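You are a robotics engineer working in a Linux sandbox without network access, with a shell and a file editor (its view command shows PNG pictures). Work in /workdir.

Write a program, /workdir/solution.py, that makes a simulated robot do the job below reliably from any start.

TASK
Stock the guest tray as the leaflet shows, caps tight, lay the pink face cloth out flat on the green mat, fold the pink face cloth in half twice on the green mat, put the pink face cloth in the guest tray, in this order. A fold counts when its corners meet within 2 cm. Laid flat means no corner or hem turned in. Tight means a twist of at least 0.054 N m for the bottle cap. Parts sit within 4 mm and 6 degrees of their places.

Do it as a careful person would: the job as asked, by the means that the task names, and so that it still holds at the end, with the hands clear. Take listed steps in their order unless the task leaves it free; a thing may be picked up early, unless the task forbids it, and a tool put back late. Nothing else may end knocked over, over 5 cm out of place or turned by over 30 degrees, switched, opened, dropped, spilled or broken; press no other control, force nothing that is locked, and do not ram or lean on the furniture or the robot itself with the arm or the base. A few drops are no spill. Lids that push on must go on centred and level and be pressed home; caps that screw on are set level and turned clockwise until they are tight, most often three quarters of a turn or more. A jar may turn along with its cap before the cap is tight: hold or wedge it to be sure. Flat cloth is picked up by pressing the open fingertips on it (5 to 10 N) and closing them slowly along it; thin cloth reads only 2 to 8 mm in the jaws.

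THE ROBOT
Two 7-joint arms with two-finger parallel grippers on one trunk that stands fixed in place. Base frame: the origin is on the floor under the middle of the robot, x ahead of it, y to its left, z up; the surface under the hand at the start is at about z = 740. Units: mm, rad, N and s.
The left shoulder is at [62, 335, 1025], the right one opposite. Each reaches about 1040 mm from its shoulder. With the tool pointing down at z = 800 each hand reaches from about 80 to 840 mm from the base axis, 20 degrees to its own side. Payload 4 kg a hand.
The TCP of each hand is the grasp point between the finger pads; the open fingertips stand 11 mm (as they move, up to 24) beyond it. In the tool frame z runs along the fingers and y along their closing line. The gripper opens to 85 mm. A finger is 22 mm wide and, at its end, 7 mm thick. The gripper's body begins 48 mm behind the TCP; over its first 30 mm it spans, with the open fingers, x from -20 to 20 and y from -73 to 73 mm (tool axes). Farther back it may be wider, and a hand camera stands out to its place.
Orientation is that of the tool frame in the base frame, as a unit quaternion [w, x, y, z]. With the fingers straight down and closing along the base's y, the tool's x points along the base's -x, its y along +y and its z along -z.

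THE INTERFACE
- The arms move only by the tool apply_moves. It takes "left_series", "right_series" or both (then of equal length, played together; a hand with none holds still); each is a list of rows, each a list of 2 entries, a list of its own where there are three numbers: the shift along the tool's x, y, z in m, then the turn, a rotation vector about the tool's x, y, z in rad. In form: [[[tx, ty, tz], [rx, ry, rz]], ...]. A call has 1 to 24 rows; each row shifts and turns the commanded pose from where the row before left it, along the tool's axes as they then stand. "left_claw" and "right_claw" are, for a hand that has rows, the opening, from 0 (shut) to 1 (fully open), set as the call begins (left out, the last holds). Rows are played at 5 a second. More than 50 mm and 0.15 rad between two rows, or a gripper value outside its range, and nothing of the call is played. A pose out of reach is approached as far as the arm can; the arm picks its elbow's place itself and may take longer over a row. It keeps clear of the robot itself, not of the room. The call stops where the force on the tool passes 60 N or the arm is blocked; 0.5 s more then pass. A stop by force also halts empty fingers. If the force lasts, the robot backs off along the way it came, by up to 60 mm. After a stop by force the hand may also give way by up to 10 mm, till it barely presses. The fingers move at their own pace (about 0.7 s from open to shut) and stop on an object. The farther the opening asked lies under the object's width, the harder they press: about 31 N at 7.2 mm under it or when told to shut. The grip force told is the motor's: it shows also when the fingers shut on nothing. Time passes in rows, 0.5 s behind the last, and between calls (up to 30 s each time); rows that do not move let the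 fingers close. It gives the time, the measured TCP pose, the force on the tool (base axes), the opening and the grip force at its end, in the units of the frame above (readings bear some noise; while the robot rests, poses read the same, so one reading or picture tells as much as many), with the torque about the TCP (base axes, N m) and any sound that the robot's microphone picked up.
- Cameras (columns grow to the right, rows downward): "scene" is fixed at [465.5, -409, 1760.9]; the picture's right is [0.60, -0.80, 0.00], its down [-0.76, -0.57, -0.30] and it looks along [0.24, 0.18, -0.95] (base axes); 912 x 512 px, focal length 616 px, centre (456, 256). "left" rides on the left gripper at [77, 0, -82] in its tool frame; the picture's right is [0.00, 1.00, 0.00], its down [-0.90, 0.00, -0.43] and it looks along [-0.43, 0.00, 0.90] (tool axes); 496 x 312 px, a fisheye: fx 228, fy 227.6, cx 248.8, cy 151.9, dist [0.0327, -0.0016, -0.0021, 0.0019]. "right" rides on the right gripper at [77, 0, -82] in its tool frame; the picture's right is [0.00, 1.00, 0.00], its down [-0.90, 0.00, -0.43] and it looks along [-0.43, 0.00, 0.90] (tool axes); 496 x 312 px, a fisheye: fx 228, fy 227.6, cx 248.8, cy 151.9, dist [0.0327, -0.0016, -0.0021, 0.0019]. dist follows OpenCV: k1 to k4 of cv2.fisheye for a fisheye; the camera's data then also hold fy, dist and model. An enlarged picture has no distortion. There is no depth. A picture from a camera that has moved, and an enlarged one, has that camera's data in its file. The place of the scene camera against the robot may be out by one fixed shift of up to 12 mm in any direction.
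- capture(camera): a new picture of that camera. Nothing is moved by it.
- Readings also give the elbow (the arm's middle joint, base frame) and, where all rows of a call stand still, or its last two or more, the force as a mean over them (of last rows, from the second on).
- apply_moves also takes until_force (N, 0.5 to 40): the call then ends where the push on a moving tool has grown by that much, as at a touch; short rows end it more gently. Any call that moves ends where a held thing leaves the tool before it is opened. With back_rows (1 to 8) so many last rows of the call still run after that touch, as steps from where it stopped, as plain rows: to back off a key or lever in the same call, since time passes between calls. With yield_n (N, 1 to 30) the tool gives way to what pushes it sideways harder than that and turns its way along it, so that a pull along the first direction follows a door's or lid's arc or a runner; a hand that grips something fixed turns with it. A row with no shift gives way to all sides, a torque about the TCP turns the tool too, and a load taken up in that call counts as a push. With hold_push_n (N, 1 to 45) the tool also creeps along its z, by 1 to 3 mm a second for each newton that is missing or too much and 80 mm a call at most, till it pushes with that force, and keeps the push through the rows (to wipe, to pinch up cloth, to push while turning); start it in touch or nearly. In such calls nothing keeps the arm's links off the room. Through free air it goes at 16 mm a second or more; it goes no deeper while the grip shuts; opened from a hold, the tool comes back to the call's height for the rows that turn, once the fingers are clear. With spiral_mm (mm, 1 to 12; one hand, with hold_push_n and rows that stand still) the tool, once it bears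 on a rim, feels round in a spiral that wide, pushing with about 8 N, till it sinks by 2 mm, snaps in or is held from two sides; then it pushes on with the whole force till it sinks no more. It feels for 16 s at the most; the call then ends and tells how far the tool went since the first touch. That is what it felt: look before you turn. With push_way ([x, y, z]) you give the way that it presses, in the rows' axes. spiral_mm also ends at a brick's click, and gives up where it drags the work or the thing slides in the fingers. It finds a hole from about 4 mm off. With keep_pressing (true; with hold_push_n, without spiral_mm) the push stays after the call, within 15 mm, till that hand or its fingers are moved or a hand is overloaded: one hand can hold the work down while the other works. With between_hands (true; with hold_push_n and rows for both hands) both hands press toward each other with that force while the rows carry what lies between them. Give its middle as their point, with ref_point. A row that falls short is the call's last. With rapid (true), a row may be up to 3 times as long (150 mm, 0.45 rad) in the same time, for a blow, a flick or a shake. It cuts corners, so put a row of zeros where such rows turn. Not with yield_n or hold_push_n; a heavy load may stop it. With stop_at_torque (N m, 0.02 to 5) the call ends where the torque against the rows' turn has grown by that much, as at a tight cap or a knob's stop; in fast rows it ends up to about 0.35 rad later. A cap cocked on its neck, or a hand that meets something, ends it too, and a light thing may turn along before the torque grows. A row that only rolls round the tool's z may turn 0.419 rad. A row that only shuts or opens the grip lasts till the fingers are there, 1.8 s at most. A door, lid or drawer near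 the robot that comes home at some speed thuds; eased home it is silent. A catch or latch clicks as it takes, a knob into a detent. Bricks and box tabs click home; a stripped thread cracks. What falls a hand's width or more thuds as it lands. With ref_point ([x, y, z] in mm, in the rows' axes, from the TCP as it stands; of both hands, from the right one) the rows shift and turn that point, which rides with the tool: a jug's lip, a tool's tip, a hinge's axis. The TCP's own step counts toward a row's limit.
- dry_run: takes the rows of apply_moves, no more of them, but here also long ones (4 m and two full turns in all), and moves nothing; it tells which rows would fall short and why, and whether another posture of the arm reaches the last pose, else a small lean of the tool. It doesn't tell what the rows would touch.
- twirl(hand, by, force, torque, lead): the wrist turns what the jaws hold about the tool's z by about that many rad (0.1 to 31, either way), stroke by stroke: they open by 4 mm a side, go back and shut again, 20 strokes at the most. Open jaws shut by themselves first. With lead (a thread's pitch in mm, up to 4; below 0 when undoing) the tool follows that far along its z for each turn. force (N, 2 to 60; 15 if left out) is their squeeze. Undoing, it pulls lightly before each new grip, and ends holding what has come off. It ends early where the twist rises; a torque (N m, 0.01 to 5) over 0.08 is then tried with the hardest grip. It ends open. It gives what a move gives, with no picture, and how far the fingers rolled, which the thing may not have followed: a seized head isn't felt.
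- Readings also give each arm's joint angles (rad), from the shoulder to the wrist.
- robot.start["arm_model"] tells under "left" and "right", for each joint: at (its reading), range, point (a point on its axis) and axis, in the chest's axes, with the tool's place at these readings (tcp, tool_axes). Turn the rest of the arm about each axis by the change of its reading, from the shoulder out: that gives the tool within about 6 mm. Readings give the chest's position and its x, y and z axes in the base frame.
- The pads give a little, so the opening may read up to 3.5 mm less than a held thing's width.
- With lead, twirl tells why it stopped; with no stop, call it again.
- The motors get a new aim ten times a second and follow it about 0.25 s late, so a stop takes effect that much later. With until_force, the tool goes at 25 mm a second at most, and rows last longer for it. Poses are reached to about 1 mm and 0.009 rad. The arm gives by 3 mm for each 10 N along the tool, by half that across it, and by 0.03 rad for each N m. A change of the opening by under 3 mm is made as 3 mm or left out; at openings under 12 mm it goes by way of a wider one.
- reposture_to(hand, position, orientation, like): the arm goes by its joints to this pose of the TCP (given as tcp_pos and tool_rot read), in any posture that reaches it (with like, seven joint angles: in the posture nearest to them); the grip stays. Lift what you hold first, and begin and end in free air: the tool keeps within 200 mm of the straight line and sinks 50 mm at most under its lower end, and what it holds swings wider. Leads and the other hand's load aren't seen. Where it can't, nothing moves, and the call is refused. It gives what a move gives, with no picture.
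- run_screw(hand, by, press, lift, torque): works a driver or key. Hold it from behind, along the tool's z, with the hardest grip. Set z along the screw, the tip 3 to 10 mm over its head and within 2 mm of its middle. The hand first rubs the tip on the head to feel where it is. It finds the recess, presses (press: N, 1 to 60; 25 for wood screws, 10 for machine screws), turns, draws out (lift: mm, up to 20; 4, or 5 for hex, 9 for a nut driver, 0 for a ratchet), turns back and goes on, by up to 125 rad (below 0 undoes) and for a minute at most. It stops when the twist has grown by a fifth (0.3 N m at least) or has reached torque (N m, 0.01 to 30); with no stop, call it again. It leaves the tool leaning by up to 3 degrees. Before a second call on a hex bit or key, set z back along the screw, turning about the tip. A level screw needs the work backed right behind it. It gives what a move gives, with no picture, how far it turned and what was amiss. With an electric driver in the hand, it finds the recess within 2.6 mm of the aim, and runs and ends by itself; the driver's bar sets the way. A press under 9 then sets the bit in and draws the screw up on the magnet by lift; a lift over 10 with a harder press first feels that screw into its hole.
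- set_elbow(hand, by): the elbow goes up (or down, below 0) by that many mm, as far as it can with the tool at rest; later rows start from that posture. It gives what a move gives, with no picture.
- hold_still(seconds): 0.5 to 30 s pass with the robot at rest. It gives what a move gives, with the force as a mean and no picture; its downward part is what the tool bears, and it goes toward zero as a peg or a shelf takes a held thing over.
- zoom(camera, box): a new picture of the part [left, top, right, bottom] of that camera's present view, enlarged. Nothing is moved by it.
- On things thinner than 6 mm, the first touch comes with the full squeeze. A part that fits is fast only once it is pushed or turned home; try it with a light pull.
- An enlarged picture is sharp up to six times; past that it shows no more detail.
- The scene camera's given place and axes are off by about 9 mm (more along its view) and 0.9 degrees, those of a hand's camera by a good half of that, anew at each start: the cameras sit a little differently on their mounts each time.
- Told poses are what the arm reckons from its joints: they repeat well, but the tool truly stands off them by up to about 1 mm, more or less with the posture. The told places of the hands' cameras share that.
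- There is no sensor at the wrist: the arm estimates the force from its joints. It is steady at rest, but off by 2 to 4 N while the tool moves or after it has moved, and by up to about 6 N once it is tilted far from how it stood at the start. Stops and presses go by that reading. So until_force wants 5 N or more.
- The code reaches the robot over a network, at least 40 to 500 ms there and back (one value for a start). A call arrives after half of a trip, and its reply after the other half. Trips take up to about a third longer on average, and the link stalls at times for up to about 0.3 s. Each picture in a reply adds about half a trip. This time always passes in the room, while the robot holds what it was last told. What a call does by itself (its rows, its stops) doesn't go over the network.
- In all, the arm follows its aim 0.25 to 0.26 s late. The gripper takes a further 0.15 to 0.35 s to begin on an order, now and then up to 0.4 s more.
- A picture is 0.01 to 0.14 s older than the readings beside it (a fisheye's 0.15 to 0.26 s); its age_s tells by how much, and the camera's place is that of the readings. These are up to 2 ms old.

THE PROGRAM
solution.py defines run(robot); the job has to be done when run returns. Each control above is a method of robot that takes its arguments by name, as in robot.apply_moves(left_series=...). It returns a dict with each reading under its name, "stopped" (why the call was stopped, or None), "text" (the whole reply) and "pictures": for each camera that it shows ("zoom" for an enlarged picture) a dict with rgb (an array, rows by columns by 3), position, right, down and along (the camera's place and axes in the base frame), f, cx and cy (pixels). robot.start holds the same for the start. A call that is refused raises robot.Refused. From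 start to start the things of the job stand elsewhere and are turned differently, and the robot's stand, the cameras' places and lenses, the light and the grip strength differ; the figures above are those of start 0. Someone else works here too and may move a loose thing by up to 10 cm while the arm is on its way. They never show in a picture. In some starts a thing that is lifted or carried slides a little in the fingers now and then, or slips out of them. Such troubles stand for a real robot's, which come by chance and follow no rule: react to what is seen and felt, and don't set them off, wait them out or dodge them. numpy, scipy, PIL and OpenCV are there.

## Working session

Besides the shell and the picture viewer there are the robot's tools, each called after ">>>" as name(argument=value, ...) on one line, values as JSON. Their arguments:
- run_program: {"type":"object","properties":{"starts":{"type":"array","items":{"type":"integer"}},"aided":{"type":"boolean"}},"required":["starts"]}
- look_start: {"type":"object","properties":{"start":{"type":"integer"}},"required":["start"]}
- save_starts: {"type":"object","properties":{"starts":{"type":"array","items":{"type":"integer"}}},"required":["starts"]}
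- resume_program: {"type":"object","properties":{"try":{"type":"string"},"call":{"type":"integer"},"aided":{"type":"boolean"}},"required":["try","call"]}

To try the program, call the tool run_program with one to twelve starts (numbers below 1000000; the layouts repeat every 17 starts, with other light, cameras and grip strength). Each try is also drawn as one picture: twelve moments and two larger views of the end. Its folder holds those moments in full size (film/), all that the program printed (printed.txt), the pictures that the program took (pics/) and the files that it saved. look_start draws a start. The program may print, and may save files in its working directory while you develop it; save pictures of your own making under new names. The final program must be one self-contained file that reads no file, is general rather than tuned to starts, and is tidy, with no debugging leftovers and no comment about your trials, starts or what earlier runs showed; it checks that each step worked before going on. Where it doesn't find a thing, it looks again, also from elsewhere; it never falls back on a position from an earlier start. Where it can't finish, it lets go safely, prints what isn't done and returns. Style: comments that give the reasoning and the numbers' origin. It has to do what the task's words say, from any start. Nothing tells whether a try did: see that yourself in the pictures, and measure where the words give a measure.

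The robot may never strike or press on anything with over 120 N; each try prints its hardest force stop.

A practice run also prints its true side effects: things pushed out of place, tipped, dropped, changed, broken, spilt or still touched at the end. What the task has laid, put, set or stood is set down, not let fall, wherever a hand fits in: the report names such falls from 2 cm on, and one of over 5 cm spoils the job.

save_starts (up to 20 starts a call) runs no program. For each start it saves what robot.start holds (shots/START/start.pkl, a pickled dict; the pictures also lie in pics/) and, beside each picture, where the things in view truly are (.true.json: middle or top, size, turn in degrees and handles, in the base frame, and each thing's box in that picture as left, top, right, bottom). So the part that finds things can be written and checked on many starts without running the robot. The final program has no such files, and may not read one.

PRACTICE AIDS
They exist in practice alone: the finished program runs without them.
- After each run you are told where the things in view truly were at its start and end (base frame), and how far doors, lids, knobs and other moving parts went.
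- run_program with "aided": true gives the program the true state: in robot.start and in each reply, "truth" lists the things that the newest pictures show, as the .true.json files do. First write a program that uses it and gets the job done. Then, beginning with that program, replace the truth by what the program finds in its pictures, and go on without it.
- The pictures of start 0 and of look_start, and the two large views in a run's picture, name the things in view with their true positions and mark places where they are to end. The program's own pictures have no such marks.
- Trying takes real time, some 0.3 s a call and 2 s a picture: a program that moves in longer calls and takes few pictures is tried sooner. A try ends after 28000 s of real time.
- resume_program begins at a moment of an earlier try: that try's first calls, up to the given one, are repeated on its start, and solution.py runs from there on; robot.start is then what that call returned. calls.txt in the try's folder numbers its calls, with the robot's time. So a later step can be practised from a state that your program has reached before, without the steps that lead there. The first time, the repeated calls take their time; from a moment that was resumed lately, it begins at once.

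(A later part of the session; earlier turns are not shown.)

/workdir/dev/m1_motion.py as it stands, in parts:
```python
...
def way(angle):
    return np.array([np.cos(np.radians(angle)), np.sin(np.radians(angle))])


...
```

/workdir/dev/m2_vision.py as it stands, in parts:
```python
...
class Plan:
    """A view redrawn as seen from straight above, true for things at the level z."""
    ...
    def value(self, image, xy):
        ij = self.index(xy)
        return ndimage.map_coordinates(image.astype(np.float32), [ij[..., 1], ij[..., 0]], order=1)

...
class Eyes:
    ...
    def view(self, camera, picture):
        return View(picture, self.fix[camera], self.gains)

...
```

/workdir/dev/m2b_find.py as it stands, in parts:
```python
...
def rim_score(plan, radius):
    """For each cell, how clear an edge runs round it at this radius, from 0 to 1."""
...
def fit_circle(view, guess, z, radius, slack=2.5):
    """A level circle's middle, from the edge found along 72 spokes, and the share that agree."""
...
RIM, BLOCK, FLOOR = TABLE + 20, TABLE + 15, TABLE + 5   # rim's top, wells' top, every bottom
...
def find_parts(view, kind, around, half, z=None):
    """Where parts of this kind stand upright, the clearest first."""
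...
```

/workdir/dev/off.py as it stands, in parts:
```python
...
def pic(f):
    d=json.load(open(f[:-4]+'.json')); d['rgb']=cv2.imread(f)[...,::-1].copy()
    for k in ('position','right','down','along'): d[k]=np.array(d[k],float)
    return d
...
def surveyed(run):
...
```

```bash
cd /workdir && ls runs/080_start5107/pics | grep png | tail -32 | tr '\n' ' '; echo; tail -50 runs/080_start5107/calls.txt | cut -c1-140; grep -n "is not on tight" solution.py; cat dev/off.py | head -60
```

```text
142_zoom.png 145_zoom.png 149_zoom.png 152_zoom.png 167_zoom.png 171_zoom.png 174_zoom.png 177_zoom.png 192_zoom.png 195_zoom.png 199_zoom.png 202_zoom.png 216_zoom.png 220_zoom.png 223_zoom.png 226_zoom.png 240_zoom.png 244_zoom.png 247_zoom.png 250_zoom.png 254_zoom.png 257_zoom.png 260_zoom.png 263_zoom.png 266_zoom.png 270_zoom.png 273_zoom.png 276_zoom.png 279_zoom.png 282_zoom.png 285_zoom.png 289_zoom.png 
206 324.0 s zoom
207 327.4 s apply_moves
208 328.3 s apply_moves
209 328.5 s zoom
210 332.0 s apply_moves
211 332.9 s apply_moves
212 333.1 s zoom
213 336.6 s apply_moves
214 337.5 s apply_moves
215 337.7 s zoom
216 342.5 s apply_moves
217 343.4 s apply_moves
218 343.6 s zoom
219 346.6 s apply_moves
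220 347.5 s apply_moves
221 347.7 s zoom
222 349.8 s apply_moves
223 350.7 s apply_moves
224 350.9 s zoom
225 352.8 s apply_moves
226 353.8 s apply_moves
227 354.0 s zoom
228 356.7 s apply_moves
229 357.6 s apply_moves
230 357.9 s zoom
231 360.0 s apply_moves
232 360.9 s apply_moves
233 361.1 s zoom
234 362.9 s apply_moves
235 363.8 s apply_moves
236 364.0 s zoom
237 366.8 s apply_moves
238 367.8 s apply_moves
239 368.0 s zoom
240 370.1 s apply_moves
241 371.0 s apply_moves
242 371.2 s zoom
243 373.1 s apply_moves
244 374.0 s apply_moves
245 374.2 s zoom
246 376.9 s apply_moves
247 377.8 s apply_moves
248 378.1 s zoom
249 380.3 s apply_moves
250 381.2 s apply_moves
251 381.4 s zoom
252 382.9 s apply_moves
253 383.8 s apply_moves
254 385.5 s apply_moves
255 387.4 s apply_moves
1531:        raise Trouble(f'the cap of the {kind} is not on tight')
# offline helpers: the dev build with saved pictures
import json,glob,cv2,numpy as np,types,os,pickle,sys
src=''.join(open('/workdir/dev/'+f+'.py').read() for f in 'm1_motion m2_vision m2b_find m2c_shape m3_room m4_stock m5_cloth m6_run m9_dev'.split())
exec(src)
def log(*a): print(*[np.round(x,1).tolist() if isinstance(x,np.ndarray) else (round(x,2) if isinstance(x,float) else x) for x in a])
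def draw(*a,**k): pass
def keep(*a,**k): pass
def pic(f):
    d=json.load(open(f[:-4]+'.json')); d['rgb']=cv2.imread(f)[...,::-1].copy()
    for k in ('position','right','down','along'): d[k]=np.array(d[k],float)
    return d
def pics(run): return sorted(glob.glob(f'/workdir/runs/{run}/pics/*.png'),key=lambda f:int(os.path.basename(f).split('_')[0]))
def surveyed(run):
    fs=[f for f in pics(run) if not os.path.basename(f).startswith('000_')]
    w=Folder.__new__(Folder); w.room=Room()
    class A:
        aim={'right':pose((0,0),0,0)}
        def stay(s,*a,**k): pass
        def go(s,*a,**k): pass
    w.arms=A(); w.eyes=Eyes(w.arms)
    nxt=lambda *a,**k: w.eyes.view('right',pic(fs.pop(0)))
    w.eyes.capture=nxt; w.over_tray=nxt; w.look_down=nxt; w.park=lambda h:None; w.unwind=lambda *a,**k:None
    w.survey(); return w
```

```bash
cd /workdir && grep -n "^def \|^class \|^    def " solution.py | sed -n 1,140p
```

```text
25:def unit(v):
29:def way(angle):
33:def heading(v):
37:def wrap(angle, period=360.0):
41:def perp(v):
46:def spin(angle):
50:def dist(a, b):
54:def pose(xy, z, yaw, lean=(0.0, 0.0)):
64:def shifted(p, xy=(0.0, 0.0), z=0.0):
68:def axes(p):
74:def tcp(p):
78:def pose_of(position, matrix, near_yaw):
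86:def tip_rise(opening):
91:def touching(p, opening):
97:def hand_balls(p, opening):
112:def hand_gap(a, b, opening=40.0):
117:def arm_heading(hand, p):
121:def wrist(p):
125:def stretch(hand, p):
129:def arm_gap(left, right):
138:def reachable(hand, p):
143:def leaned(hand, p):
155:class Trouble(Exception):
159:class Arms:
164:    def __init__(self, robot):
173:    def wrist_yaw(self, hand):
178:    def measured(self, hand):
183:    def width(self, hand):
186:    def force(self, hand):
189:    def call(self, name, **args):
193:    def resync(self, hand):
196:    def mind_elbow(self, track):
210:    def play(self, tracks, opening=None, **options):
242:    def glide(self, paths, speed=220.0, opening=None, **options):
263:    def fits(self, last, track):
271:    def go(self, hand, path, speed=220.0, opening=None, **options):
274:    def stay(self, hands, rows=1, opening=None, **options):
278:    def screw(self, hand, by, press, step=8.0, **options):
300:class View:
303:    def __init__(self, picture, fix, gains=None):
313:    def bend(self, angle):
317:    def pixel(self, points):
326:    def ray(self, pixels):
336:    def ground(self, pixels, z):
341:    def lifted(self, xy, seen_at, truly_at):
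346:    def sample(self, points, image=None):
353:def at_level(xy, z):
358:def chroma(rgb):
364:class Plan:
367:    def __init__(self, view, middle, half, z, step=1.0):
385:    def index(self, xy):
388:    def value(self, image, xy):
392:    def tidy(self, mask, size):
398:    def outlines(self, mask, least):
404:    def pink(self):
414:    def green(self):
418:def area(outline):
422:def evened(outline):
433:class Eyes:
436:    def __init__(self, arms):
442:    def view(self, camera, picture):
445:    def capture(self, camera):
450:    def lens(self, camera):
459:    def close_up(self, camera, middle, half, z):
470:def vantage(xy, height, yaw, lean):
479:def tones(rgb, blur):
486:def rim_score(plan, radius):
501:def fit_circle(view, guess, z, radius, slack=2.5):
535:class Tray:
536:    def __init__(self, middle, yaw):
539:    def at(self, local):
542:    def local(self, xy):
545:    def well(self, kind):
548:    def corners(self):
551:    def outside(self, xy):
557:def find_tray(view, around, half=420.0):
580:def fit_rim(view, tray):
610:def find_circle(view, guess, z, radius, within):
621:def find_well(view, guess, radius, within):
639:def find_parts(view, kind, around, half, z=None):
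671:def find_label(sightings, kind):
695:def find_lettering(view, xy):
704:def border(points, facing, spread):
717:def fit_line(points, toward):
724:def crossing(first, second):
729:class Corner:
732:    def __init__(self, outline, at):
745:    def spot(self, inside):
750:class Shape:
753:    def __init__(self, plan, outline):
758:    def thickest(self):
764:    def corners(self):
772:    def hems(self):
786:    def box(self, ahead):
800:    def dents(self, box):
807:def side_lengths(box):
818:class Room:
821:    def __init__(self):
832:    def read_counter(self, view):
844:    def read_mat(self, views, around):
875:    def mat_middle(self):
878:    def find_bed(self):
888:    def find_hems(self):
900:    def by_leaflet(self, xy):
905:    def behind_leaflet(self, xy):
910:    def off_leaflet(self, xy):
918:    def gaps(self, centres, radii, but=()):
939:    def hand_gaps(self, p, opening, but=()):
945:    def rim_gaps(self, p, opening):
952:    def clearance(self, p, opening=40.0, but=()):
956:class Worker:
961:    def __init__(self, robot):
966:    def route(self, hand, goal, opening, but=()):
985:    def travel(self, hand, goal, opening=None, speed=260.0, but=()):
995:    def settle(self, hand, goal):
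1003:    def park(self, hand):
1008:    def unwind(self, hand, shoulder=False):
1027:    def stance(self, wishes, opening, swivel=None):
1059:    def yaws(self, hand, xy, line, period=180.0):
1065:    def look_down(self, xy, half, height, lean=14.0, yaw=0.0):
1080:    def over_tray(self, yaw, height, half=170.0, aside=(0.0, 0.0)):
1089:    def survey(self):
1122:    def balance(self, views):
1131:    def calibrate(self):
1166:    def place_tray(self, view, by_wells=False):
1199:class Stocker(Worker):
1202:    def __init__(self, robot):
1209:    def overview(self, turn=0.0, height=180.0):
1238:    def locate(self, kind):
1248:    def nearest_stand(self, fits):
1274:    def fits_stocking(self, tray, spare=0.0):
1282:    def fits_folding(self, tray, spare=0.0):
1297:    def make_room(self, fits):
1310:    def slide_tray(self, goal):
1341:    def restore_tray(self):
1354:    def hover(self, xy, top, yaw, opening):
1360:    def sight(self, kind, xy, foot, yaw):
1366:    def finger_room(self, p, opening):
1376:    def grip_yaw(self, kind, xy, foot, goal):
1391:    def take(self, kind, xy, foot, yaw):
```

```bash
cd /workdir && sed -n 476,700p solution.py
```

```text
# ---------------------------------------------------------------- round things

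def tones(rgb, blur):
    """Log brightness and the two chromas as channels, weighted so that their edges count alike."""
    smooth = cv2.GaussianBlur(rgb.astype(np.float32), (0, 0), blur)
    red, blue = chroma(smooth)
    return np.dstack([0.5 * np.log(smooth.mean(2) + 4), 1.5 * red, blue])


def rim_score(plan, radius):
    """For each cell, how clear an edge runs round it at this radius, from 0 to 1."""
    tone = tones(plan.rgb, 0.8 / plan.step)
    gy, gx = np.gradient(tone, plan.step, axis=(0, 1))
    total = np.zeros(tone.shape[:2], np.float32)
    angles = np.arange(0, 360, 15)
    for c, s in way(angles).T:
        across = np.linalg.norm(gx * c + gy * s, axis=2)
        along = np.linalg.norm(gy * c - gx * s, axis=2)
        edge = np.clip((across - along) / 0.05, 0, 1).astype(np.float32) * plan.seen
        shift = np.float32([[1, 0, -c * radius / plan.step], [0, 1, -s * radius / plan.step]])
        total += cv2.warpAffine(edge, shift, total.shape[::-1])
    return total / len(angles)


def fit_circle(view, guess, z, radius, slack=2.5):
    """A level circle's middle, from the edge found along 72 spokes, and the share that agree."""
    spokes = way(np.arange(0, 360, 5)).T
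    middle = np.asarray(guess, float)
    for reach in (slack, 1.5):
        radii = radius + np.arange(-reach - 1, reach + 1.01, 0.1)
        strip = view.sample(at_level(middle + spokes[:, None] * radii[:, None], z))
        tone = tones(cv2.GaussianBlur(strip.astype(np.float32), (0, 0), 2.5, sigmaY=0.5), 0.5)
        slope = np.linalg.norm(np.gradient(tone, 0.1, axis=1), axis=2)[:, 10:-10]
        found = middle + spokes * radii[10:-10][slope.argmax(1)][:, None]
        weight = np.clip(slope.max(1) / 0.08, 0, 1)
        fit = least_squares(lambda c: np.append((np.linalg.norm(found - c[:2], axis=1) - c[2]) * weight,
                                                2 * (c[2] - radius)),
                            [*middle, radius], loss='cauchy', f_scale=0.3)
        middle = fit.x[:2]
    miss = np.abs(np.linalg.norm(found - middle, axis=1) - fit.x[2])
    return middle, float(np.mean((miss < 0.6) & (weight > 0.3)))


# ---------------------------------------------------------------- the tray and its parts

# The tray as measured in pictures of it; its x points away from the end with the wells.
TRAY_HALF = np.array([130.0, 93.0])
RIM, BLOCK, FLOOR = TABLE + 20, TABLE + 15, TABLE + 5   # rim's top, wells' top, every bottom
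INSIDE, INSIDE_HALF = np.array([34.0, 0.0]), np.array([89.0, 86.0])     # the open part
# The leaflet's plan: orange shampoo in the small end well, blue lotion next, soap in the big one.
# The radii are those halfway down the wells' 1 mm chamfers.
WELLS = {'shampoo': ((-92.0, 59.0), 15.75), 'lotion': ((-92.0, 7.0), 15.75), 'soap': ((-92.0, -53.0), 22.75)}
# Each part: its diameter and height, and the radius of the disc on its top by which it is found
# (a bottle's white seal, the soap's green label).
PARTS = {'shampoo': (30.0, 70.0, 6.7), 'lotion': (30.0, 70.0, 6.7),
         'soap': (44.0, 24.0, 12.7), 'cap': (23.0, 17.0, 10.9)}


class Tray:
    def __init__(self, middle, yaw):
        self.middle, self.yaw = np.asarray(middle, float), float(yaw)

    def at(self, local):
        return self.middle + np.asarray(local, float) @ spin(self.yaw).T

    def local(self, xy):
        return (np.asarray(xy, float) - self.middle) @ spin(self.yaw)

    def well(self, kind):
        return self.at(WELLS[kind][0])

    def corners(self):
        return self.at(TRAY_HALF * [(1, 1), (-1, 1), (-1, -1), (1, -1)])

    def outside(self, xy):
        """The distance beyond the rim; below zero within it."""
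        over = np.abs(self.local(xy)) - TRAY_HALF
        return np.linalg.norm(np.maximum(over, 0), axis=-1) + np.minimum(over.max(-1), 0)


def find_tray(view, around, half=420.0):
    """The tray's outline, good to a few mm but not yet which end is which, and its score."""
    plan = Plan(view, around, half, RIM - 4, 4.0)
    ground = plan.lit & (np.abs(plan.rosy) < 0.13)
    if ground.sum() < 2000:
        return None, 0.0
    # The tray is about 0.4 warmer than the counter, which fills most of any wide picture. What is
    # hidden counts neither way, and nor does the pink cloth, which may lie in the tray or beside it.
    warm = plan.warm - np.median(plan.warm[ground & (plan.warm > np.percentile(plan.warm[ground], 30))])
    vote = np.where((warm > 0.15) & (plan.rosy < 0.13) & (plan.rosy > -0.2), 1.0, -1.0) * (plan.lit & ~plan.pink())
    vote = np.pad(vote.astype(np.float32), 48)
    cells = 4.0 * np.stack(np.meshgrid(*[np.arange(-48, 49)] * 2), -1)
    best = (0.0, None)
    for yaw in range(0, 180, 3):
        beyond = Tray((0, 0), yaw).outside(cells)
        inner, outer = beyond < 0, (beyond >= 0) & (beyond < 24)
        stencil = (inner / inner.sum() - outer / outer.sum()).astype(np.float32) / 2
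        score = cv2.matchTemplate(vote, stencil, cv2.TM_CCORR)
        if score.max() > best[0]:
            best = (float(score.max()), Tray(plan.grid[np.unravel_index(score.argmax(), score.shape)], yaw))
    return best[1], best[0]


def fit_rim(view, tray):
    """Snaps the tray's outline to where its colour ends. Returns it and the share that agree."""
    spots, normals = [], []
    for axis, side in ((0, 1), (0, -1), (1, 1), (1, -1)):
        normal = side * np.eye(2)[axis]
        for t in np.linspace(-0.9, 0.9, 30):
            spots.append((normal + t * np.eye(2)[1 - axis]) * TRAY_HALF)
            normals.append(normal)
    spots, normals = np.array(spots), np.array(normals)
    for reach in (12.0, 4.0):
        out = normals @ spin(tray.yaw).T
        # A side that faces the camera ends at its foot, any other at its top.
        level = np.where(((view.place[:2] - tray.at(spots)) * out).sum(1) > 0, TABLE, RIM - 1)
        steps = np.arange(-reach - 3, reach + 3.01, 0.25)
        line = tray.at(spots)[:, None] + out[:, None] * steps[:, None]
        strip = view.sample(at_level(line, level[:, None])).astype(np.float32)
        red, blue = chroma(cv2.GaussianBlur(strip, (0, 0), 4, sigmaY=0.6))
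        # The rim is 0.25 or more warmer than what lies beyond it; steps further in must not count.
        warm = np.minimum(red - blue, (red - blue)[:, -6:].mean(1, keepdims=True) + 0.25)
        drop = -np.gradient(warm, 0.25, axis=1)[:, 12:-12]
        found = line[np.arange(len(line)), 12 + drop.argmax(1)]
        weight = np.clip(drop.max(1) / 0.05, 0, 1)
        # Blur carries the colour outward by up to 3 all round; that margin is the fourth unknown.
        fit = least_squares(lambda t: (((Tray(t[:2], t[2]).local(found) - spots) * normals).sum(1) - t[3]) * weight,
                            [*tray.middle, tray.yaw, 1.0], loss='cauchy', f_scale=1.0,
                            bounds=([-np.inf] * 3 + [-0.5], [np.inf] * 3 + [3.0]))
        tray = Tray(fit.x[:2], fit.x[2])
    return tray, float(np.mean((np.abs(fit.fun) < 2.0) & (weight > 0.5)))


def find_circle(view, guess, z, radius, within):
    """The clearest circle of this size near the guess, or None."""
    plan = Plan(view, guess, radius + within + 3, z, 0.5)
    score = rim_score(plan, radius) * (np.linalg.norm(plan.grid - guess, axis=2) <= within)
    if score.max() < 0.5:
        return None
    best = ndimage.gaussian_filter(score, 1.5)
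    middle, agree = fit_circle(view, plan.grid[np.unravel_index(best.argmax(), best.shape)], z, radius)
    return middle if agree > 0.5 else None


def find_well(view, guess, radius, within):
    """A well's middle, or None. Both edges of the chamfer are fitted: one alone misleads by 0.7 mm."""
    rough = find_circle(view, guess, BLOCK, radius, within)
    if rough is None:
        return None
    plan = Plan(view, rough, radius + 5, BLOCK, 0.125)
    slope = np.linalg.norm(np.gradient(np.log(plan.grey + 4), plan.step), axis=0)
    edge = np.log(ndimage.gaussian_filter(slope, 0.7) + 0.03)
    edge -= ndimage.gaussian_filter(edge, 0.5 / plan.step)      # thin lines count, shadows do not
    spokes = way(np.arange(0, 360, 5)).T
    shifts = np.stack(np.meshgrid(*[np.arange(-2.4, 2.41, 0.12)] * 2), -1).reshape(-1, 2)
    scores = []
    for r in radius + np.arange(-0.45, 1.0, 0.15):      # wells differ in their play
        rings = np.vstack([rough + spokes * (r + 0.5), view.lifted(rough + spokes * (r - 0.5), BLOCK - 1, BLOCK)])
        scores.append(plan.value(edge, rings + shifts[:, None]).sum(1))
    return rough + shifts[np.max(scores, 0).argmax()]


def find_parts(view, kind, around, half, z=None):
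    """Where parts of this kind stand upright, the clearest first."""
    _, height, radius = PARTS[kind]
    z = FLOOR + height if z is None else z
    plan = Plan(view, around, half, z, 0.5 if half < 60 else 0.8)
    score = ndimage.gaussian_filter(rim_score(plan, radius), 0.6 / plan.step)
    peaks = (score == ndimage.maximum_filter(score, int(radius / plan.step))) & (score > 0.6)
    spokes = way(np.arange(0, 360, 10)).T
    found = []
    for guess in plan.grid[peaks][np.argsort(-score[peaks])][:40]:
        (red, blue, grey), (red_out, blue_out, grey_out) = (
            [plan.value(channel, guess + r * spokes) for channel in (plan.red, plan.blue, plan.grey)]
            for r in (0.75 * radius, radius + 3))
        red, blue, grey = np.median(red), np.median(blue), np.median(grey)
        plain = abs(red) < 0.2 and abs(blue) < 0.27
        if kind == 'lotion':
            fits = plain and np.mean((red_out < red - 0.2) & (blue_out > blue + 0.12)) > 0.35
        elif kind == 'shampoo':
            fits = plain and np.mean((red_out > red + 0.35) & (blue_out < blue - 0.75)) > 0.35
        elif kind == 'soap':
            fits = np.mean((red_out > red + 0.12) & (blue_out > blue + 0.1) & (grey_out > 1.3 * grey)) > 0.7
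        else:
            bottle = (blue_out > blue + 0.12) | (red_out > red + 0.45)
            fits = (plain and grey < np.median(plan.grey[plan.seen]) and red - blue < 0.22
                    and (z > RIM + 20 or bottle.mean() < 0.3))
        if fits:
            middle, agree = fit_circle(view, guess, z, radius)
            if agree > 0.6 and all(dist(middle, other) > 2 * radius for other in found):
                found.append(middle)
    return found


def find_label(sightings, kind):
    """The heading of a standing bottle's label, or None. It is 140 degrees wide and 22 to 46 up.

    sightings are views from all round, each with the bottle's place as that view shows it.
    """
    around = np.arange(360.0)
    steps, counts = np.zeros(360), np.zeros(360)
    for view, xy in sightings:
        wall = np.array([at_level(xy + PARTS['lotion'][0] / 2 * way(around).T, TABLE + z) for z in range(25, 45)])
        # White stands out in the colour that the bottle lacks; the upper quartile skips the print.
        white = np.log(np.percentile(view.sample(wall)[..., 0 if kind == 'lotion' else 2], 75, axis=0) + 4)
        facing = np.abs(wrap(around - heading(view.place[:2] - xy))) < 50
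        steps += facing * (np.roll(white, -3) - np.roll(white, 3))
        counts += facing
    steps = ndimage.gaussian_filter1d(steps / np.maximum(counts, 1), 2.0, mode='wrap')
    score = np.roll(steps, 70) - np.roll(steps, -70)
    if score.max() < 0.35:
        return None
    # Each edge is placed by itself; their mean is free of any error in the label's width.
    near = score.argmax() + np.arange(-14, 15)
    edges = [np.maximum(sign * steps[(near - sign * 70) % 360], 0) ** 3 for sign in (1, -1)]
    return float(np.mean([near @ edge / edge.sum() for edge in edges if edge.max() > 0.15 ** 3]) % 360)


def find_lettering(view, xy):
    """The heading, to within a half turn, of the white word on the soap's label."""
    _, height, radius = PARTS['soap']
    plan = Plan(view, xy, radius, FLOOR + height, 0.2)
    disc = np.linalg.norm(plan.grid - xy, axis=2) < radius - 1.5
    ink = disc & (plan.grey > np.percentile(plan.grey[disc], [50, 98]).mean())
```

```bash
cd /workdir && sed -n 1195,1600p solution.py
```

```text
CAP_ON = FLOOR + 64.5               # the foot of a cap that rests on its neck, as felt
CAP_OPENING = 34.0                  # frees a cap, and lets the fingers turn beside the other bottle


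class Stocker(Worker):
    """Everything that the right hand does at the tray."""

    def __init__(self, robot):
        super().__init__(robot)
        self.done = set()       # the task's steps that are behind us
        self.seated, self.capped = set(), set()
        self.loose = {}         # kind: [(xy, level of its foot)]
        self.tray_home = None   # where the tray stood before it was first moved

    def overview(self, turn=0.0, height=180.0):
        """Brings the tray and its loose parts up to date, and returns the view."""
        room = self.room
        for _ in range(5):
            old = room.tray
            view = self.over_tray(arm_heading('right', old.middle) + turn, height, height - 10)
            if not self.place_tray(view):
                turn = wrap(turn + 50, 200)
                self.over_tray(arm_heading('right', old.middle) + turn, 300)
                tray, score = find_tray(self.eyes.capture('right'), old.middle)
                if score > 0.4:
                    room.tray = Tray(tray.middle, old.yaw + wrap(tray.yaw - old.yaw, 180))
            elif dist(old.middle, room.tray.middle) < 25:
                break
        else:
            raise Trouble('the tray is no longer to be seen')
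        tray = room.tray
        room.standing = [(tray.well(kind), PARTS[kind][0] / 2, CAP_ON + 17 if kind in self.capped
                          else FLOOR + PARTS[kind][1]) for kind in self.seated]
        for kind, (width, tall, _) in PARTS.items():
            self.loose[kind] = []
            for xy in [] if kind in self.seated else find_parts(view, kind, tray.middle, height - 10):
                foot = FLOOR if tray.outside(xy) < 0 else TABLE
                xy = view.lifted(xy, FLOOR + tall, foot + tall)
                if all(dist(xy, other) > radius + 8 for other, radius, _ in room.standing):
                    self.loose[kind].append((xy, foot))
                    room.standing.append((xy, width / 2, foot + tall))
        return view

    def locate(self, kind):
        """A loose part of this kind, sought from ever higher and from other sides."""
        for turn, height in ((0, 180), (90, 200), (-90, 270), (45, 330)):
            self.overview(turn, height)
            if self.loose[kind]:
                return self.loose[kind][0]
        return None

    # ---- moving the tray

    def nearest_stand(self, fits):
        """Of the poses that fit and that the tray can slide to, the nearest to its first one, or None."""
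        room, now = self.room, self.room.tray
        heap = room.heap[::5] if room.heap is not None else np.zeros((1, 2))
        pile = min(20.0, now.outside(heap).min())
        wall = min(6.0, room.wall[1] - (now.corners() @ room.wall[0]).max())
        brink = min(12.0, room.brink[1] - (now.corners() @ room.brink[0]).max())

        def free(tray):
            corners = tray.corners()
            return ((corners @ room.wall[0]).max() <= room.wall[1] - wall + 0.5
                    and (corners @ room.brink[0]).max() <= room.brink[1] - brink + 0.5
                    and tray.outside(heap).min() >= pile - 0.5)

        shifts = np.arange(-240.0, 241, 10)
        moves = np.array([(x, y, turn) for x in shifts for y in shifts for turn in range(-48, 49, 8)])
        home = self.tray_home or now
        away = (np.linalg.norm(now.middle + moves[:, :2] - home.middle, axis=1)
                + 1.5 * np.abs(wrap(now.yaw + moves[:, 2] - home.yaw)))
        for x, y, turn in moves[np.argsort(away)]:
            way_there = [Tray(now.middle + share * np.array([x, y]), now.yaw + share * turn)
                         for share in (1.0, 0.7, 0.35)]
            if free(way_there[0]) and fits(way_there[0]) and all(map(free, way_there[1:])):
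                return way_there[0]
        return None

    def fits_stocking(self, tray, spare=0.0):
        """The wrist must turn right round over both bottles; the camera stands out by 106."""
        normal, offset = self.room.wall
        wells = [tray.well(kind) for kind in WELLS]
        return (all(offset - xy @ normal > 118 + spare for xy in wells[:2])
                and offset - wells[2] @ normal > 80 + spare
                and all(295 + spare < dist(xy, SHOULDER['right'][:2]) < 680 for xy in wells))

    def fits_folding(self, tray, spare=0.0):
        """The tray must keep off the flat cloth, and its bottles off the hands that fold it."""
        bed = self.room.bed
        frame = spin(heading(self.room.mat[0][0]))
        nearest = (self.room.hems - bed) @ frame[:, 0] - 2 * HALF

        def off_cloth(points):
            off = (points - bed) @ frame
            return np.linalg.norm(off - np.clip(off, (nearest, -HALF), HALF), axis=1).min()

        corners = tray.corners()
        rim = np.vstack(np.linspace(corners, np.roll(corners, 1, 0), 14))
        return (off_cloth(rim) > 22 + spare
                and off_cloth(np.array([tray.well(kind) for kind in BOTTLES])) > 85 + spare)

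    def make_room(self, fits):
        """Slides the tray as little as will make it fit."""
        for _ in range(3):
            if fits(self.room.tray):
                return
            goal = self.nearest_stand(lambda tray: fits(tray, 8.0))
            if goal is None:
                break
            self.tray_home = self.tray_home or self.room.tray
            self.slide_tray(goal)
        if not fits(self.room.tray, -12.0):
            raise Trouble('the tray could not be moved out of the way')

    def slide_tray(self, goal):
        """Pinches the rim where the hand has most room and draws the tray along."""
        arms, room, tray = self.arms, self.room, self.room.tray
        turn = wrap(goal.yaw - tray.yaw)
        spots = [((x, side * (TRAY_HALF[1] - 2.5)), 0) for x in range(-30, 101, 13) for side in (-1, 1)]
        spots += [((TRAY_HALF[0] - 2.5, y), 90) for y in range(-60, 61, 15)]
        parts = [place for place, _, _ in room.standing]
        best = (-np.inf, None, None)
        for spot, along in spots:
            for yaw in self.yaws('right', tray.at(spot), tray.yaw + along):
                first, last = pose(tray.at(spot), FLOOR + 4, yaw), pose(goal.at(spot), FLOOR + 4, yaw + turn)
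                if reachable('right', first) and reachable('right', last):
                    free = min(room.clearance(first, 24.0), room.clearance(last, 24.0, parts), 14.0)
                    # Drawn along a line through its middle, the tray twists least in the fingers.
                    lever = abs(perp(unit(goal.middle - tray.middle)) @ (first[:2] - tray.middle))
                    best = max(best, (free - 0.03 * lever, first, last), key=lambda b: b[0])
        _, first, last = best
        if first is None:
            raise Trouble('there is no room to take hold of the tray')
        self.travel('right', shifted(first, z=30), opening=24)
        touched = arms.go('right', first, 25, until_force=8)
        if not touched:
            arms.stay(['right'], opening=0)
            if 2 < arms.width('right') < 10:        # the rim is 5 thick
                arms.go('right', last, 50)
            arms.stay(['right'], opening=24)
        arms.go('right', shifted(arms.aim['right'], z=self.OVER - FLOOR), 150)
        shift = dist(arms.aim['right'][:2], last[:2])
        room.tray = goal if shift < 5 else tray
        self.overview()

    def restore_tray(self):
        """Slides the tray back if it was moved, as far as the folded cloth leaves room."""
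        for _ in range(2):
            home, tray = self.tray_home or self.room.tray, self.room.tray
            shift, turn = home.middle - 4 * self.room.wall[0] - tray.middle, wrap(home.yaw - tray.yaw)
            stands = [Tray(tray.middle + share * shift, tray.yaw + share * turn) for share in np.linspace(1, 0, 11)]
            goal = next((stand for stand in stands if stand.outside(self.room.heap).min() > 35), tray)
            if dist(goal.middle, tray.middle) < 20 and abs(goal.yaw - tray.yaw) < 10:
                return
            self.slide_tray(goal)

    # ---- the parts

    def hover(self, xy, top, yaw, opening):
        """A close picture of the spot between the open fingers, from just over it."""
        self.travel('right', pose(xy - 25 * way(yaw), max(top + 25, CAP_ON + 25), yaw), opening=opening)
        self.arms.stay(['right'])
        return self.eyes.close_up('right', xy, 38.0, top)

    def sight(self, kind, xy, foot, yaw):
        width, tall, _ = PARTS[kind]
        view = self.hover(xy, foot + tall, yaw, width + 15)
        found = [p for p in find_parts(view, kind, xy, 34.0, foot + tall) if dist(p, xy) < 12]
        return found[0] if found else None

    def finger_room(self, p, opening):
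        """The gap between the fingertips' corners and the tray's rim or its block of wells."""
        corners = [(x, side * (opening / 2 + y)) for x in (-11, 11) for y in (0, 7) for side in (-1, 1)]
        points, tray = p[:2] + np.array(corners) @ spin(p[3]).T, self.room.tray
        if p[2] > RIM + 2:
            return 50.0
        if tray.outside(p[:2]) > 0:
            return tray.outside(points).min()
        return min(-5 - tray.outside(points).max(), tray.local(points)[:, 0].min() + 55)

    def grip_yaw(self, kind, xy, foot, goal):
        """A yaw with room both to take the part and to put it down unturned."""
        room, opening = self.room, PARTS[kind][0] + 15

        def merit(yaw):
            first, last = pose(xy, foot + GRIP_AT[kind], yaw), pose(goal, goal[2] + GRIP_AT[kind], yaw)
            if not (reachable('right', first) and reachable('right', last)):
                return -1000.0
            free = min(room.clearance(first, opening, [xy]), self.finger_room(first, opening),
                       room.clearance(last, opening - 6, [xy, goal[:2]]), 6.0)
            across = abs(wrap(yaw - room.tray.yaw - 90, 180))   # across the row of wells is best
            return free - 0.02 * across - 0.002 * abs(yaw - arm_heading('right', xy))

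        return max(self.yaws('right', xy, room.tray.yaw + 90, 15.0), key=merit)

    def take(self, kind, xy, foot, yaw):
        """Looks once more, then grips the part. Returns the hand's pose, or None."""
        arms, width = self.arms, PARTS[kind][0]
        xy = self.sight(kind, xy, foot, yaw)
        if xy is None:
            return None
        grip = pose(xy, foot + GRIP_AT[kind], yaw)
        level = foot + PARTS[kind][1] + 8
        arms.go('right', [pose(xy, arms.aim['right'][2] - 5, yaw), pose(xy, level, yaw)], 150)
        if not arms.go('right', grip, 25, until_force=8):
            self.settle('right', grip)
            arms.stay(['right'], opening=0)
            if self.holds(kind):
                return grip
        self.leave(width + 15)
        return None

    def holds(self, kind):
        return -4 < self.arms.width('right') - PARTS[kind][0] < 2

    def leave(self, opening):
        arms = self.arms
        arms.stay(['right'], opening=opening)
        arms.go('right', shifted(arms.aim['right'], z=max(CAP_ON + 30 - arms.aim['right'][2], 10)), 150)

    def carry(self, kind, first, last, rise):
        """Takes a part to this far over its place, as low as the way allows: it may slip."""
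        room, radius, but = self.room, PARTS[kind][0] / 2, [first[:2], last[:2]]
        rim = 0 if room.tray.outside(first[:2]) < 0 else RIM + 6 + GRIP_AT[kind]
        lowest = max(last[2] + rise, first[2] + 15, rim)
        for z in lowest + np.array([0, 6, 16, 30, 50, 80]):
            path = [shifted(p, z=z - p[2]) for p in (first, last)]
            line = np.linspace(*path, 25)
            load = room.gaps(line[:, :3] + (0, 0, radius - GRIP_AT[kind] - 6), np.full(25, radius), but)
            if load.min() > 1 and min(room.clearance(p, 2 * radius, but) for p in line) > 2:
                break
        over = shifted(last, z=rise)
        if self.arms.go('right', path + [over], 130):
            return False
        self.settle('right', over)
        return self.holds(kind)

    def lower(self, goal):
        """Lowers the part till it bears; feels for the way in if that is too early."""
        arms = self.arms
        arms.go('right', shifted(goal, z=-2.5), 10, until_force=6)
        if arms.measured('right')[2] > goal[2] + 3:
            arms.stay(['right'], 3, hold_push_n=8, spiral_mm=3)
        return arms.measured('right')[2] < goal[2] + 3

    def put_back(self, kind, first):
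        """Stands a part down again where it was taken."""
        arms = self.arms
        arms.go('right', shifted(arms.aim['right'], z=10), 60)
        if self.holds(kind) and self.carry(kind, arms.aim['right'].copy(), first, 15):
            arms.go('right', shifted(first, z=-2.5), 12, until_force=6)
        self.leave(PARTS[kind][0] + 15)

    def in_well(self, kind):
        well = self.room.tray.well(kind)
        for yaw in self.yaws('right', well, self.room.tray.yaw + 90, 90.0)[:2]:
            xy = self.sight(kind, well, FLOOR, yaw)
            if xy is not None and dist(xy, well) < 5:
                return xy
        return None

    def seat(self, kind):
        """Stands a bottle or the soap in its well."""
        room = self.room
        for _ in range(5):
            found = self.locate(kind)
            self.make_room(self.fits_stocking)
            if not found:
                break
            xy, foot = self.loose[kind][0] if self.loose[kind] else found
            well = room.tray.well(kind)
            if dist(xy, well) > 5:
                yaw = self.grip_yaw(kind, xy, foot, at_level(well, FLOOR))
                well = find_well(self.hover(well, BLOCK, yaw, PARTS[kind][0] + 15), well, WELLS[kind][1], 6.0)
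                first = None if well is None else self.take(kind, xy, foot, yaw)
                if first is None:
                    continue
                last = pose(well, FLOOR + GRIP_AT[kind], yaw)
                if not (self.carry(kind, first, last, 14) and self.lower(last)):
                    self.put_back(kind, first)
                    continue
                self.leave(PARTS[kind][0] + 8)
            if self.in_well(kind) is not None:
                self.seated.add(kind)
                return
        raise Trouble(f'the {kind} is not in its well')

    def square_soap(self):
        """Turns the soap in its well till its word runs along the tray, as it did when it came."""
        arms, tray, (width, tall, _) = self.arms, self.room.tray, PARTS['soap']
        well, opening, level = tray.well('soap'), width + 8, FLOOR + 14     # the open tips stay over the rim
        yaw = max(self.yaws('right', well, tray.yaw + 90),
                  key=lambda y: min(self.room.clearance(pose(well, level, y), opening, [well]), 6.0))
        for _ in range(8):
            view = self.hover(well, FLOOR + tall, yaw, opening)
            found = find_parts(view, 'soap', well, 34.0)
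            off = wrap(find_lettering(view, found[0]) - tray.yaw, 180) if found else 0.0
            if abs(off) < 3:
                return
            grip = pose(found[0], level, yaw + np.clip(off, -15, 15))       # the bottle beside it leaves this much room
            arms.go('right', [shifted(grip, z=arms.aim['right'][2] - 5 - level), shifted(grip, z=18)], 150)
            if not arms.go('right', grip, 25, until_force=8):
                self.settle('right', grip)
                arms.stay(['right'], opening=0)
                arms.go('right', pose(grip, level, yaw))
            self.leave(opening)
        print('The soap is in its well, but its word may lie askew.')

    def cap(self, kind):
        """Sets a cap on the bottle and screws it tight."""
        for _ in range(4):
            found = self.locate('cap')
            self.make_room(self.fits_stocking)
            if not found:
                break
            xy, foot = self.loose['cap'][0] if self.loose['cap'] else found
            well = self.room.tray.well(kind)
            yaw = self.grip_yaw('cap', xy, foot, at_level(well, CAP_ON))
            neck = self.sight(kind, well, FLOOR, yaw)
            first = None if neck is None else self.take('cap', xy, foot, yaw)
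            if first is None:
                continue
            last = pose(neck, CAP_ON + GRIP_AT['cap'], yaw)
            if not (self.carry('cap', first, last, 12) and self.lower(last)):
                self.put_back('cap', first)
                continue
            self.arms.stay(['right'], opening=CAP_OPENING)
            self.capped.add(kind)
            if self.tighten(kind, neck):
                return
            # A cap that did not go down has not caught the thread: it comes off for a new try.
            self.capped.discard(kind)
            held = self.take('cap', neck, CAP_ON, yaw)
            if held is not None:
                self.put_back('cap', first)
        raise Trouble(f'the cap of the {kind} is not on tight')

    def look_round(self, kind, xy):
        """Winds the wrist back over a capped bottle, looking from four sides.

        Returns the cap's place, the height of its top and the label's heading (or None), if it sees a cap.
        """
        arms, ahead = self.arms, arm_heading('right', xy)
        arms.go('right', [shifted(arms.aim['right'], z=20), pose(xy, CAP_ON + 28, arms.aim['right'][3])], 120)
        views = []
        for turn in (-130, -40, 50, 140):
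            arms.go('right', pose(xy, CAP_ON + 28, ahead + turn), opening=CAP_OPENING)
            arms.stay(['right'])
            views.append(self.eyes.close_up('right', xy, 42.0, FLOOR + 50))
        level = CAP_ON + 15
        seen = [(view, find_circle(view, xy, level, PARTS['cap'][2], 7.0)) for view in views]
        seen = [(view, spot) for view, spot in seen if spot is not None]
        if len(seen) < 3:       # from two sides, a bottle's shoulder may pass for a cap
            return None
        cap = least_squares(lambda c: np.concatenate([view.lifted(spot, level, c[2]) - c[:2] for view, spot in seen]),
                            [*xy, level], loss='soft_l1', f_scale=0.3).x
        # The bottle's axis as each view has it cancels most of what is left of the camera's error.
        label = find_label([(view, view.lifted(spot, level, CAP_ON + 13)) for view, spot in seen], kind)
        return cap[:2], cap[2], label

    def inspect(self, kind, xy):
        """What look_round tells; if the cap is not there, the tray may have been moved and is sought anew."""
        state = self.look_round(kind, xy)
        if state is None:
            self.overview()
            self.make_room(self.fits_stocking)
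            well = self.room.tray.well(kind)
            self.travel('right', pose(well, self.OVER, arm_heading('right', well)), CAP_OPENING)
            state = self.look_round(kind, well)
        return state

    def wring(self, xy, top):
        """Twists a cap by its top, under the shut fingertips. Tells whether the torque asked was felt.

        Unlike a grip, this can press with 25 N, which hold the bottle against 0.2 N m. The stop is
        set to over twice the 0.054 asked, since the reading rises by up to 0.05 in free air.
        """
        arms, stop = self.arms, None
        over = pose(xy, top + 8, arms.aim['right'][3])
        arms.stay(['right'], opening=0)
        arms.go('right', over, 80)
        self.settle('right', over)
        if arms.go('right', shifted(over, z=-13), 20, until_force=8):
            arms.stay(['right'], 5, hold_push_n=25, keep_pressing=True)
            stop = arms.screw('right', 45.0, 25, step=2.5, stop_at_torque=0.12)
        return stop is not None and 'torque' in stop

    def tighten(self, kind, xy):
        """Screws the cap down and proves it tight. Tells whether it caught the thread.

        A press holds the bottle, whose foot takes some 0.008 N m for each newton. The tight cap then
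        turns the bottle on till its label faces as in the leaflet.
        """
        arms, stroke = self.arms, 275.0     # what the wrist can turn in one go
        state, sunk, tight = self.inspect(kind, xy), False, False
        rest = state and state[1]
        for count in range(8):
            if state is None or (count == 3 and not sunk):
                break
            xy, top, label = state
            owed = 0 if label is None else (label - self.room.tray.yaw + 90) % 360
            if tight and not 3.5 < owed < 355:
                break
            grip = pose(xy, CAP_ON + 5.5 + top - rest, arms.aim['right'][3])
            arms.go('right', grip, 80)
```

```bash
cd /workdir && python3 - <<'E'
import cv2,numpy as np,glob
fs=sorted(glob.glob('runs/080_start5107/pics/*_zoom.png'))[-16:]
ims=[]
for f in fs:
    im=cv2.imread(f); im=cv2.resize(im,(440,int(440*im.shape[0]/im.shape[1])))
    c=np.zeros((360,440,3),np.uint8); c[:min(360,im.shape[0])]=im[:360]
    cv2.putText(c,f.split('/')[-1],(5,20),0,0.6,(0,0,255),2); ims.append(c)
cv2.imwrite('/tmp/m5107.png',np.vstack([np.hstack(ims[i:i+4]) for i in range(0,16,4)]))
E
```

```text
(no output)
```

View /tmp/m5107.png

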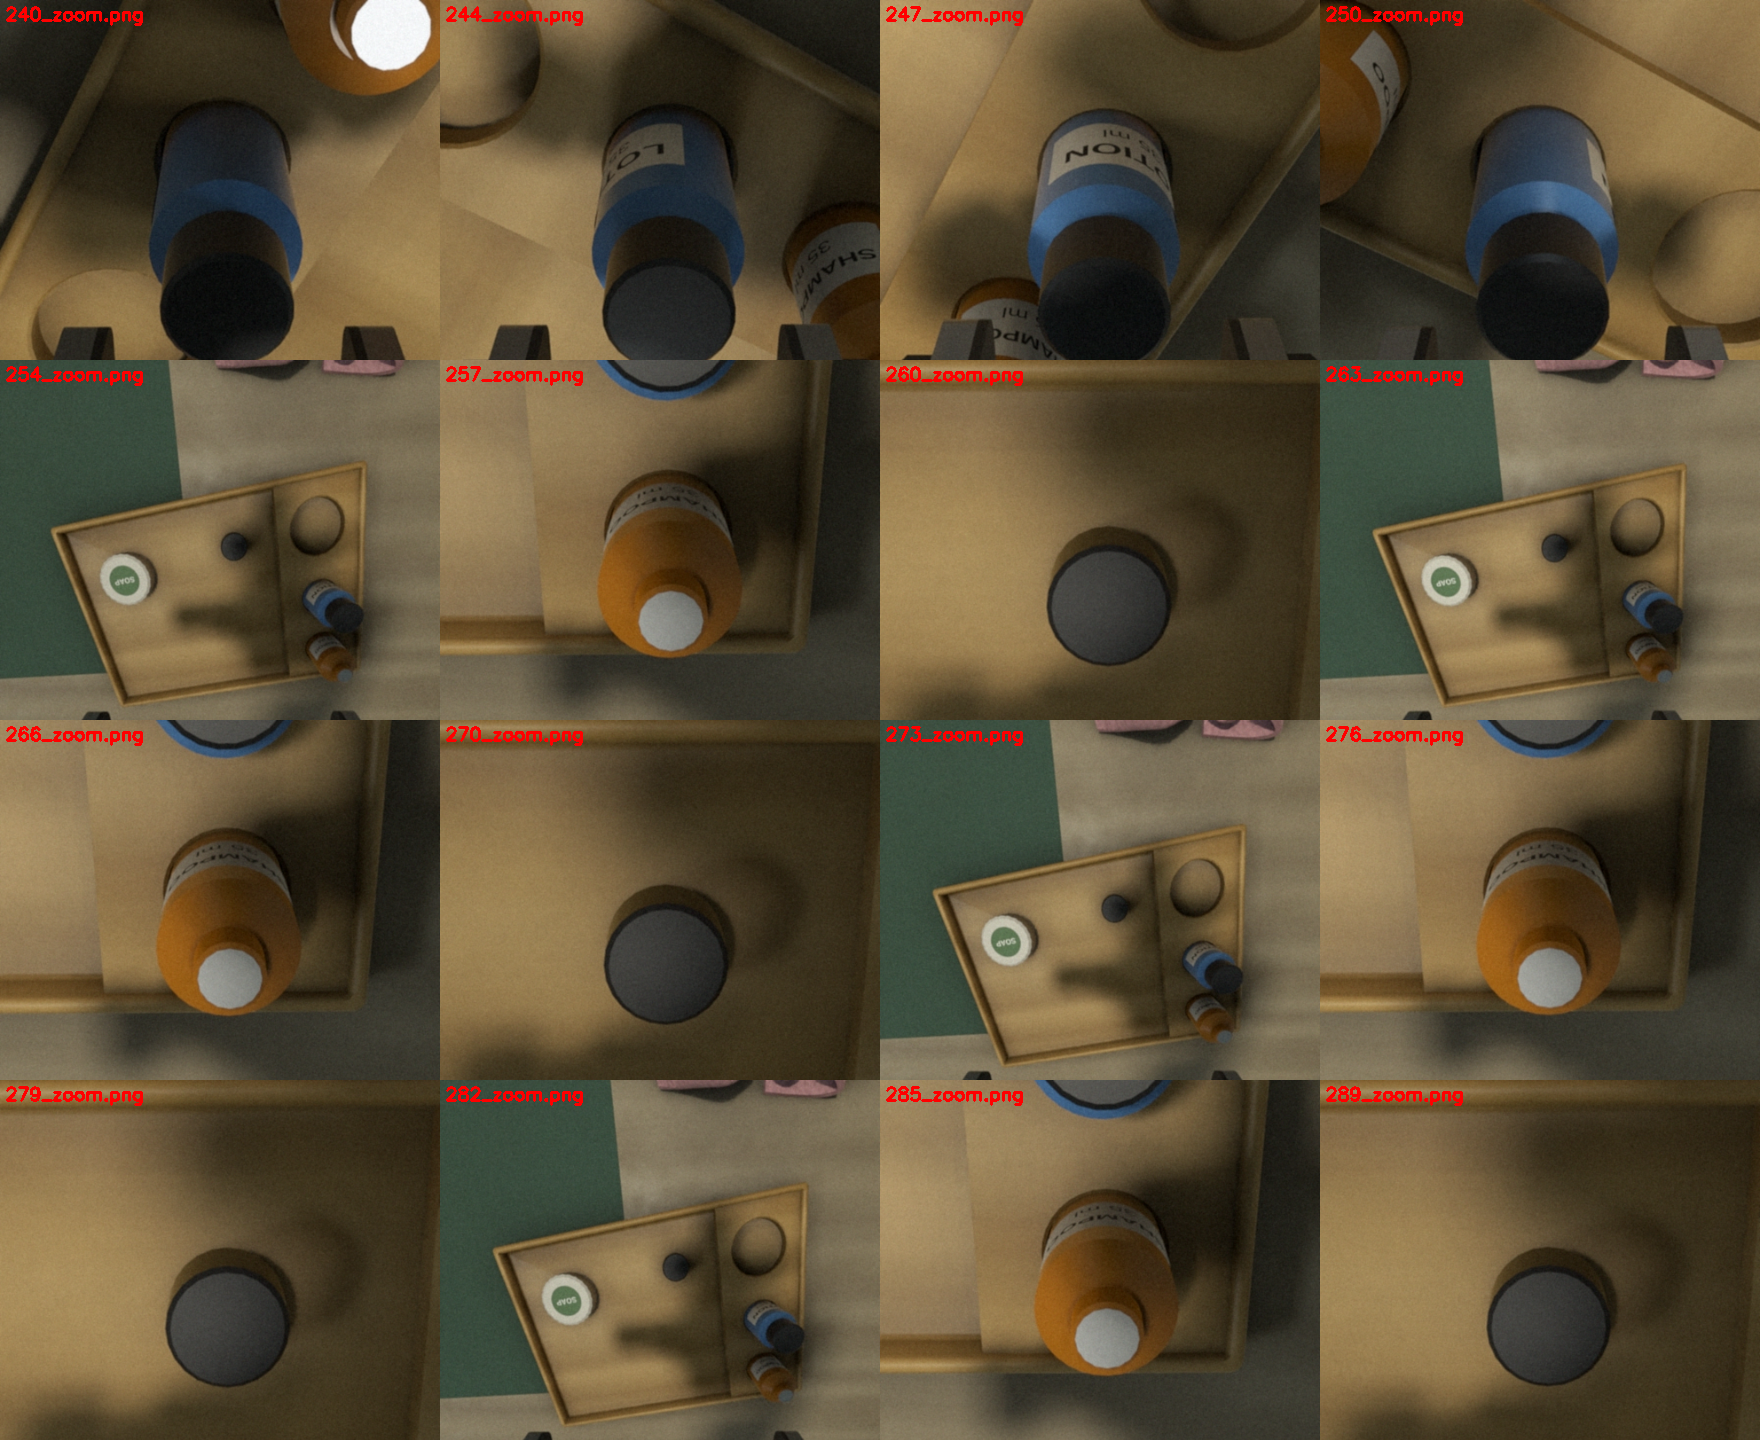

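```bash
cd /workdir && cat > /tmp/chk.py <<'E'
import sys; sys.path.insert(0,'/workdir/dev')
exec(open('/workdir/dev/off.py').read())
w=surveyed('080_start5107')
for n in (260,270,279,289):
    v=w.eyes.view('right',pic(f'/workdir/runs/080_start5107/pics/{n}_zoom.png'))
    xy=np.array([585.,-372.]); z=FLOOR+17; radius=10.9
    plan=Plan(v,xy,34.0,z,0.5)
    score=ndimage.gaussian_filter(rim_score(plan,radius),0.6/plan.step)
    g=plan.grid[np.unravel_index(score.argmax(),score.shape)]
    sp=way(np.arange(0,360,10)).T
    (red,blue,grey),(ro,bo,go)=([plan.value(c,g+r*sp) for c in (plan.red,plan.blue,plan.grey)] for r in (0.75*radius,radius+3))
    red,blue,grey=map(np.median,(red,blue,grey))
    print(n,g.round(1),'score %.2f red %.2f blue %.2f grey %.1f median %.1f p75 %.1f bottle %.2f'%(score.max(),red,blue,grey,np.median(plan.grey[plan.seen]),np.percentile(plan.grey[plan.seen],75),((bo>blue+0.12)|(ro>red+0.45)).mean()),fit_circle(v,g,z,radius),find_parts(v,'cap',xy,34.0,z))
E
timeout 200 python3 /tmp/chk.py 2>&1 | tail -8
```

```text
gains [104.2, 100.0, 100.0] 14812
fix [-8.0, 2.0, 78.0, -1.0, -2.0, -0.0] 18 0.08
tray [532.8, -357.2] 96.76 1.0 []
260 [ 586. -372.] score 0.99 red 0.04 blue -0.05 grey 54.6 median 54.5 p75 93.0 bottle 0.00 (array([ 586.09746735, -371.98665403]), 0.9444444444444444) []
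270 [ 586. -372.] score 0.99 red 0.04 blue -0.05 grey 50.1 median 50.2 p75 86.2 bottle 0.00 (array([ 586.1764365 , -372.17487186]), 0.9722222222222222) [array([ 586.1764365 , -372.17487186])]
279 [ 586. -372.] score 0.99 red 0.04 blue -0.05 grey 56.3 median 54.9 p75 93.3 bottle 0.00 (array([ 586.09906648, -372.21877287]), 0.9583333333333334) []
289 [ 586.5 -372. ] score 0.99 red 0.05 blue -0.05 grey 52.7 median 52.1 p75 89.3 bottle 0.00 (array([ 586.23888471, -372.15708417]), 1.0) []
```

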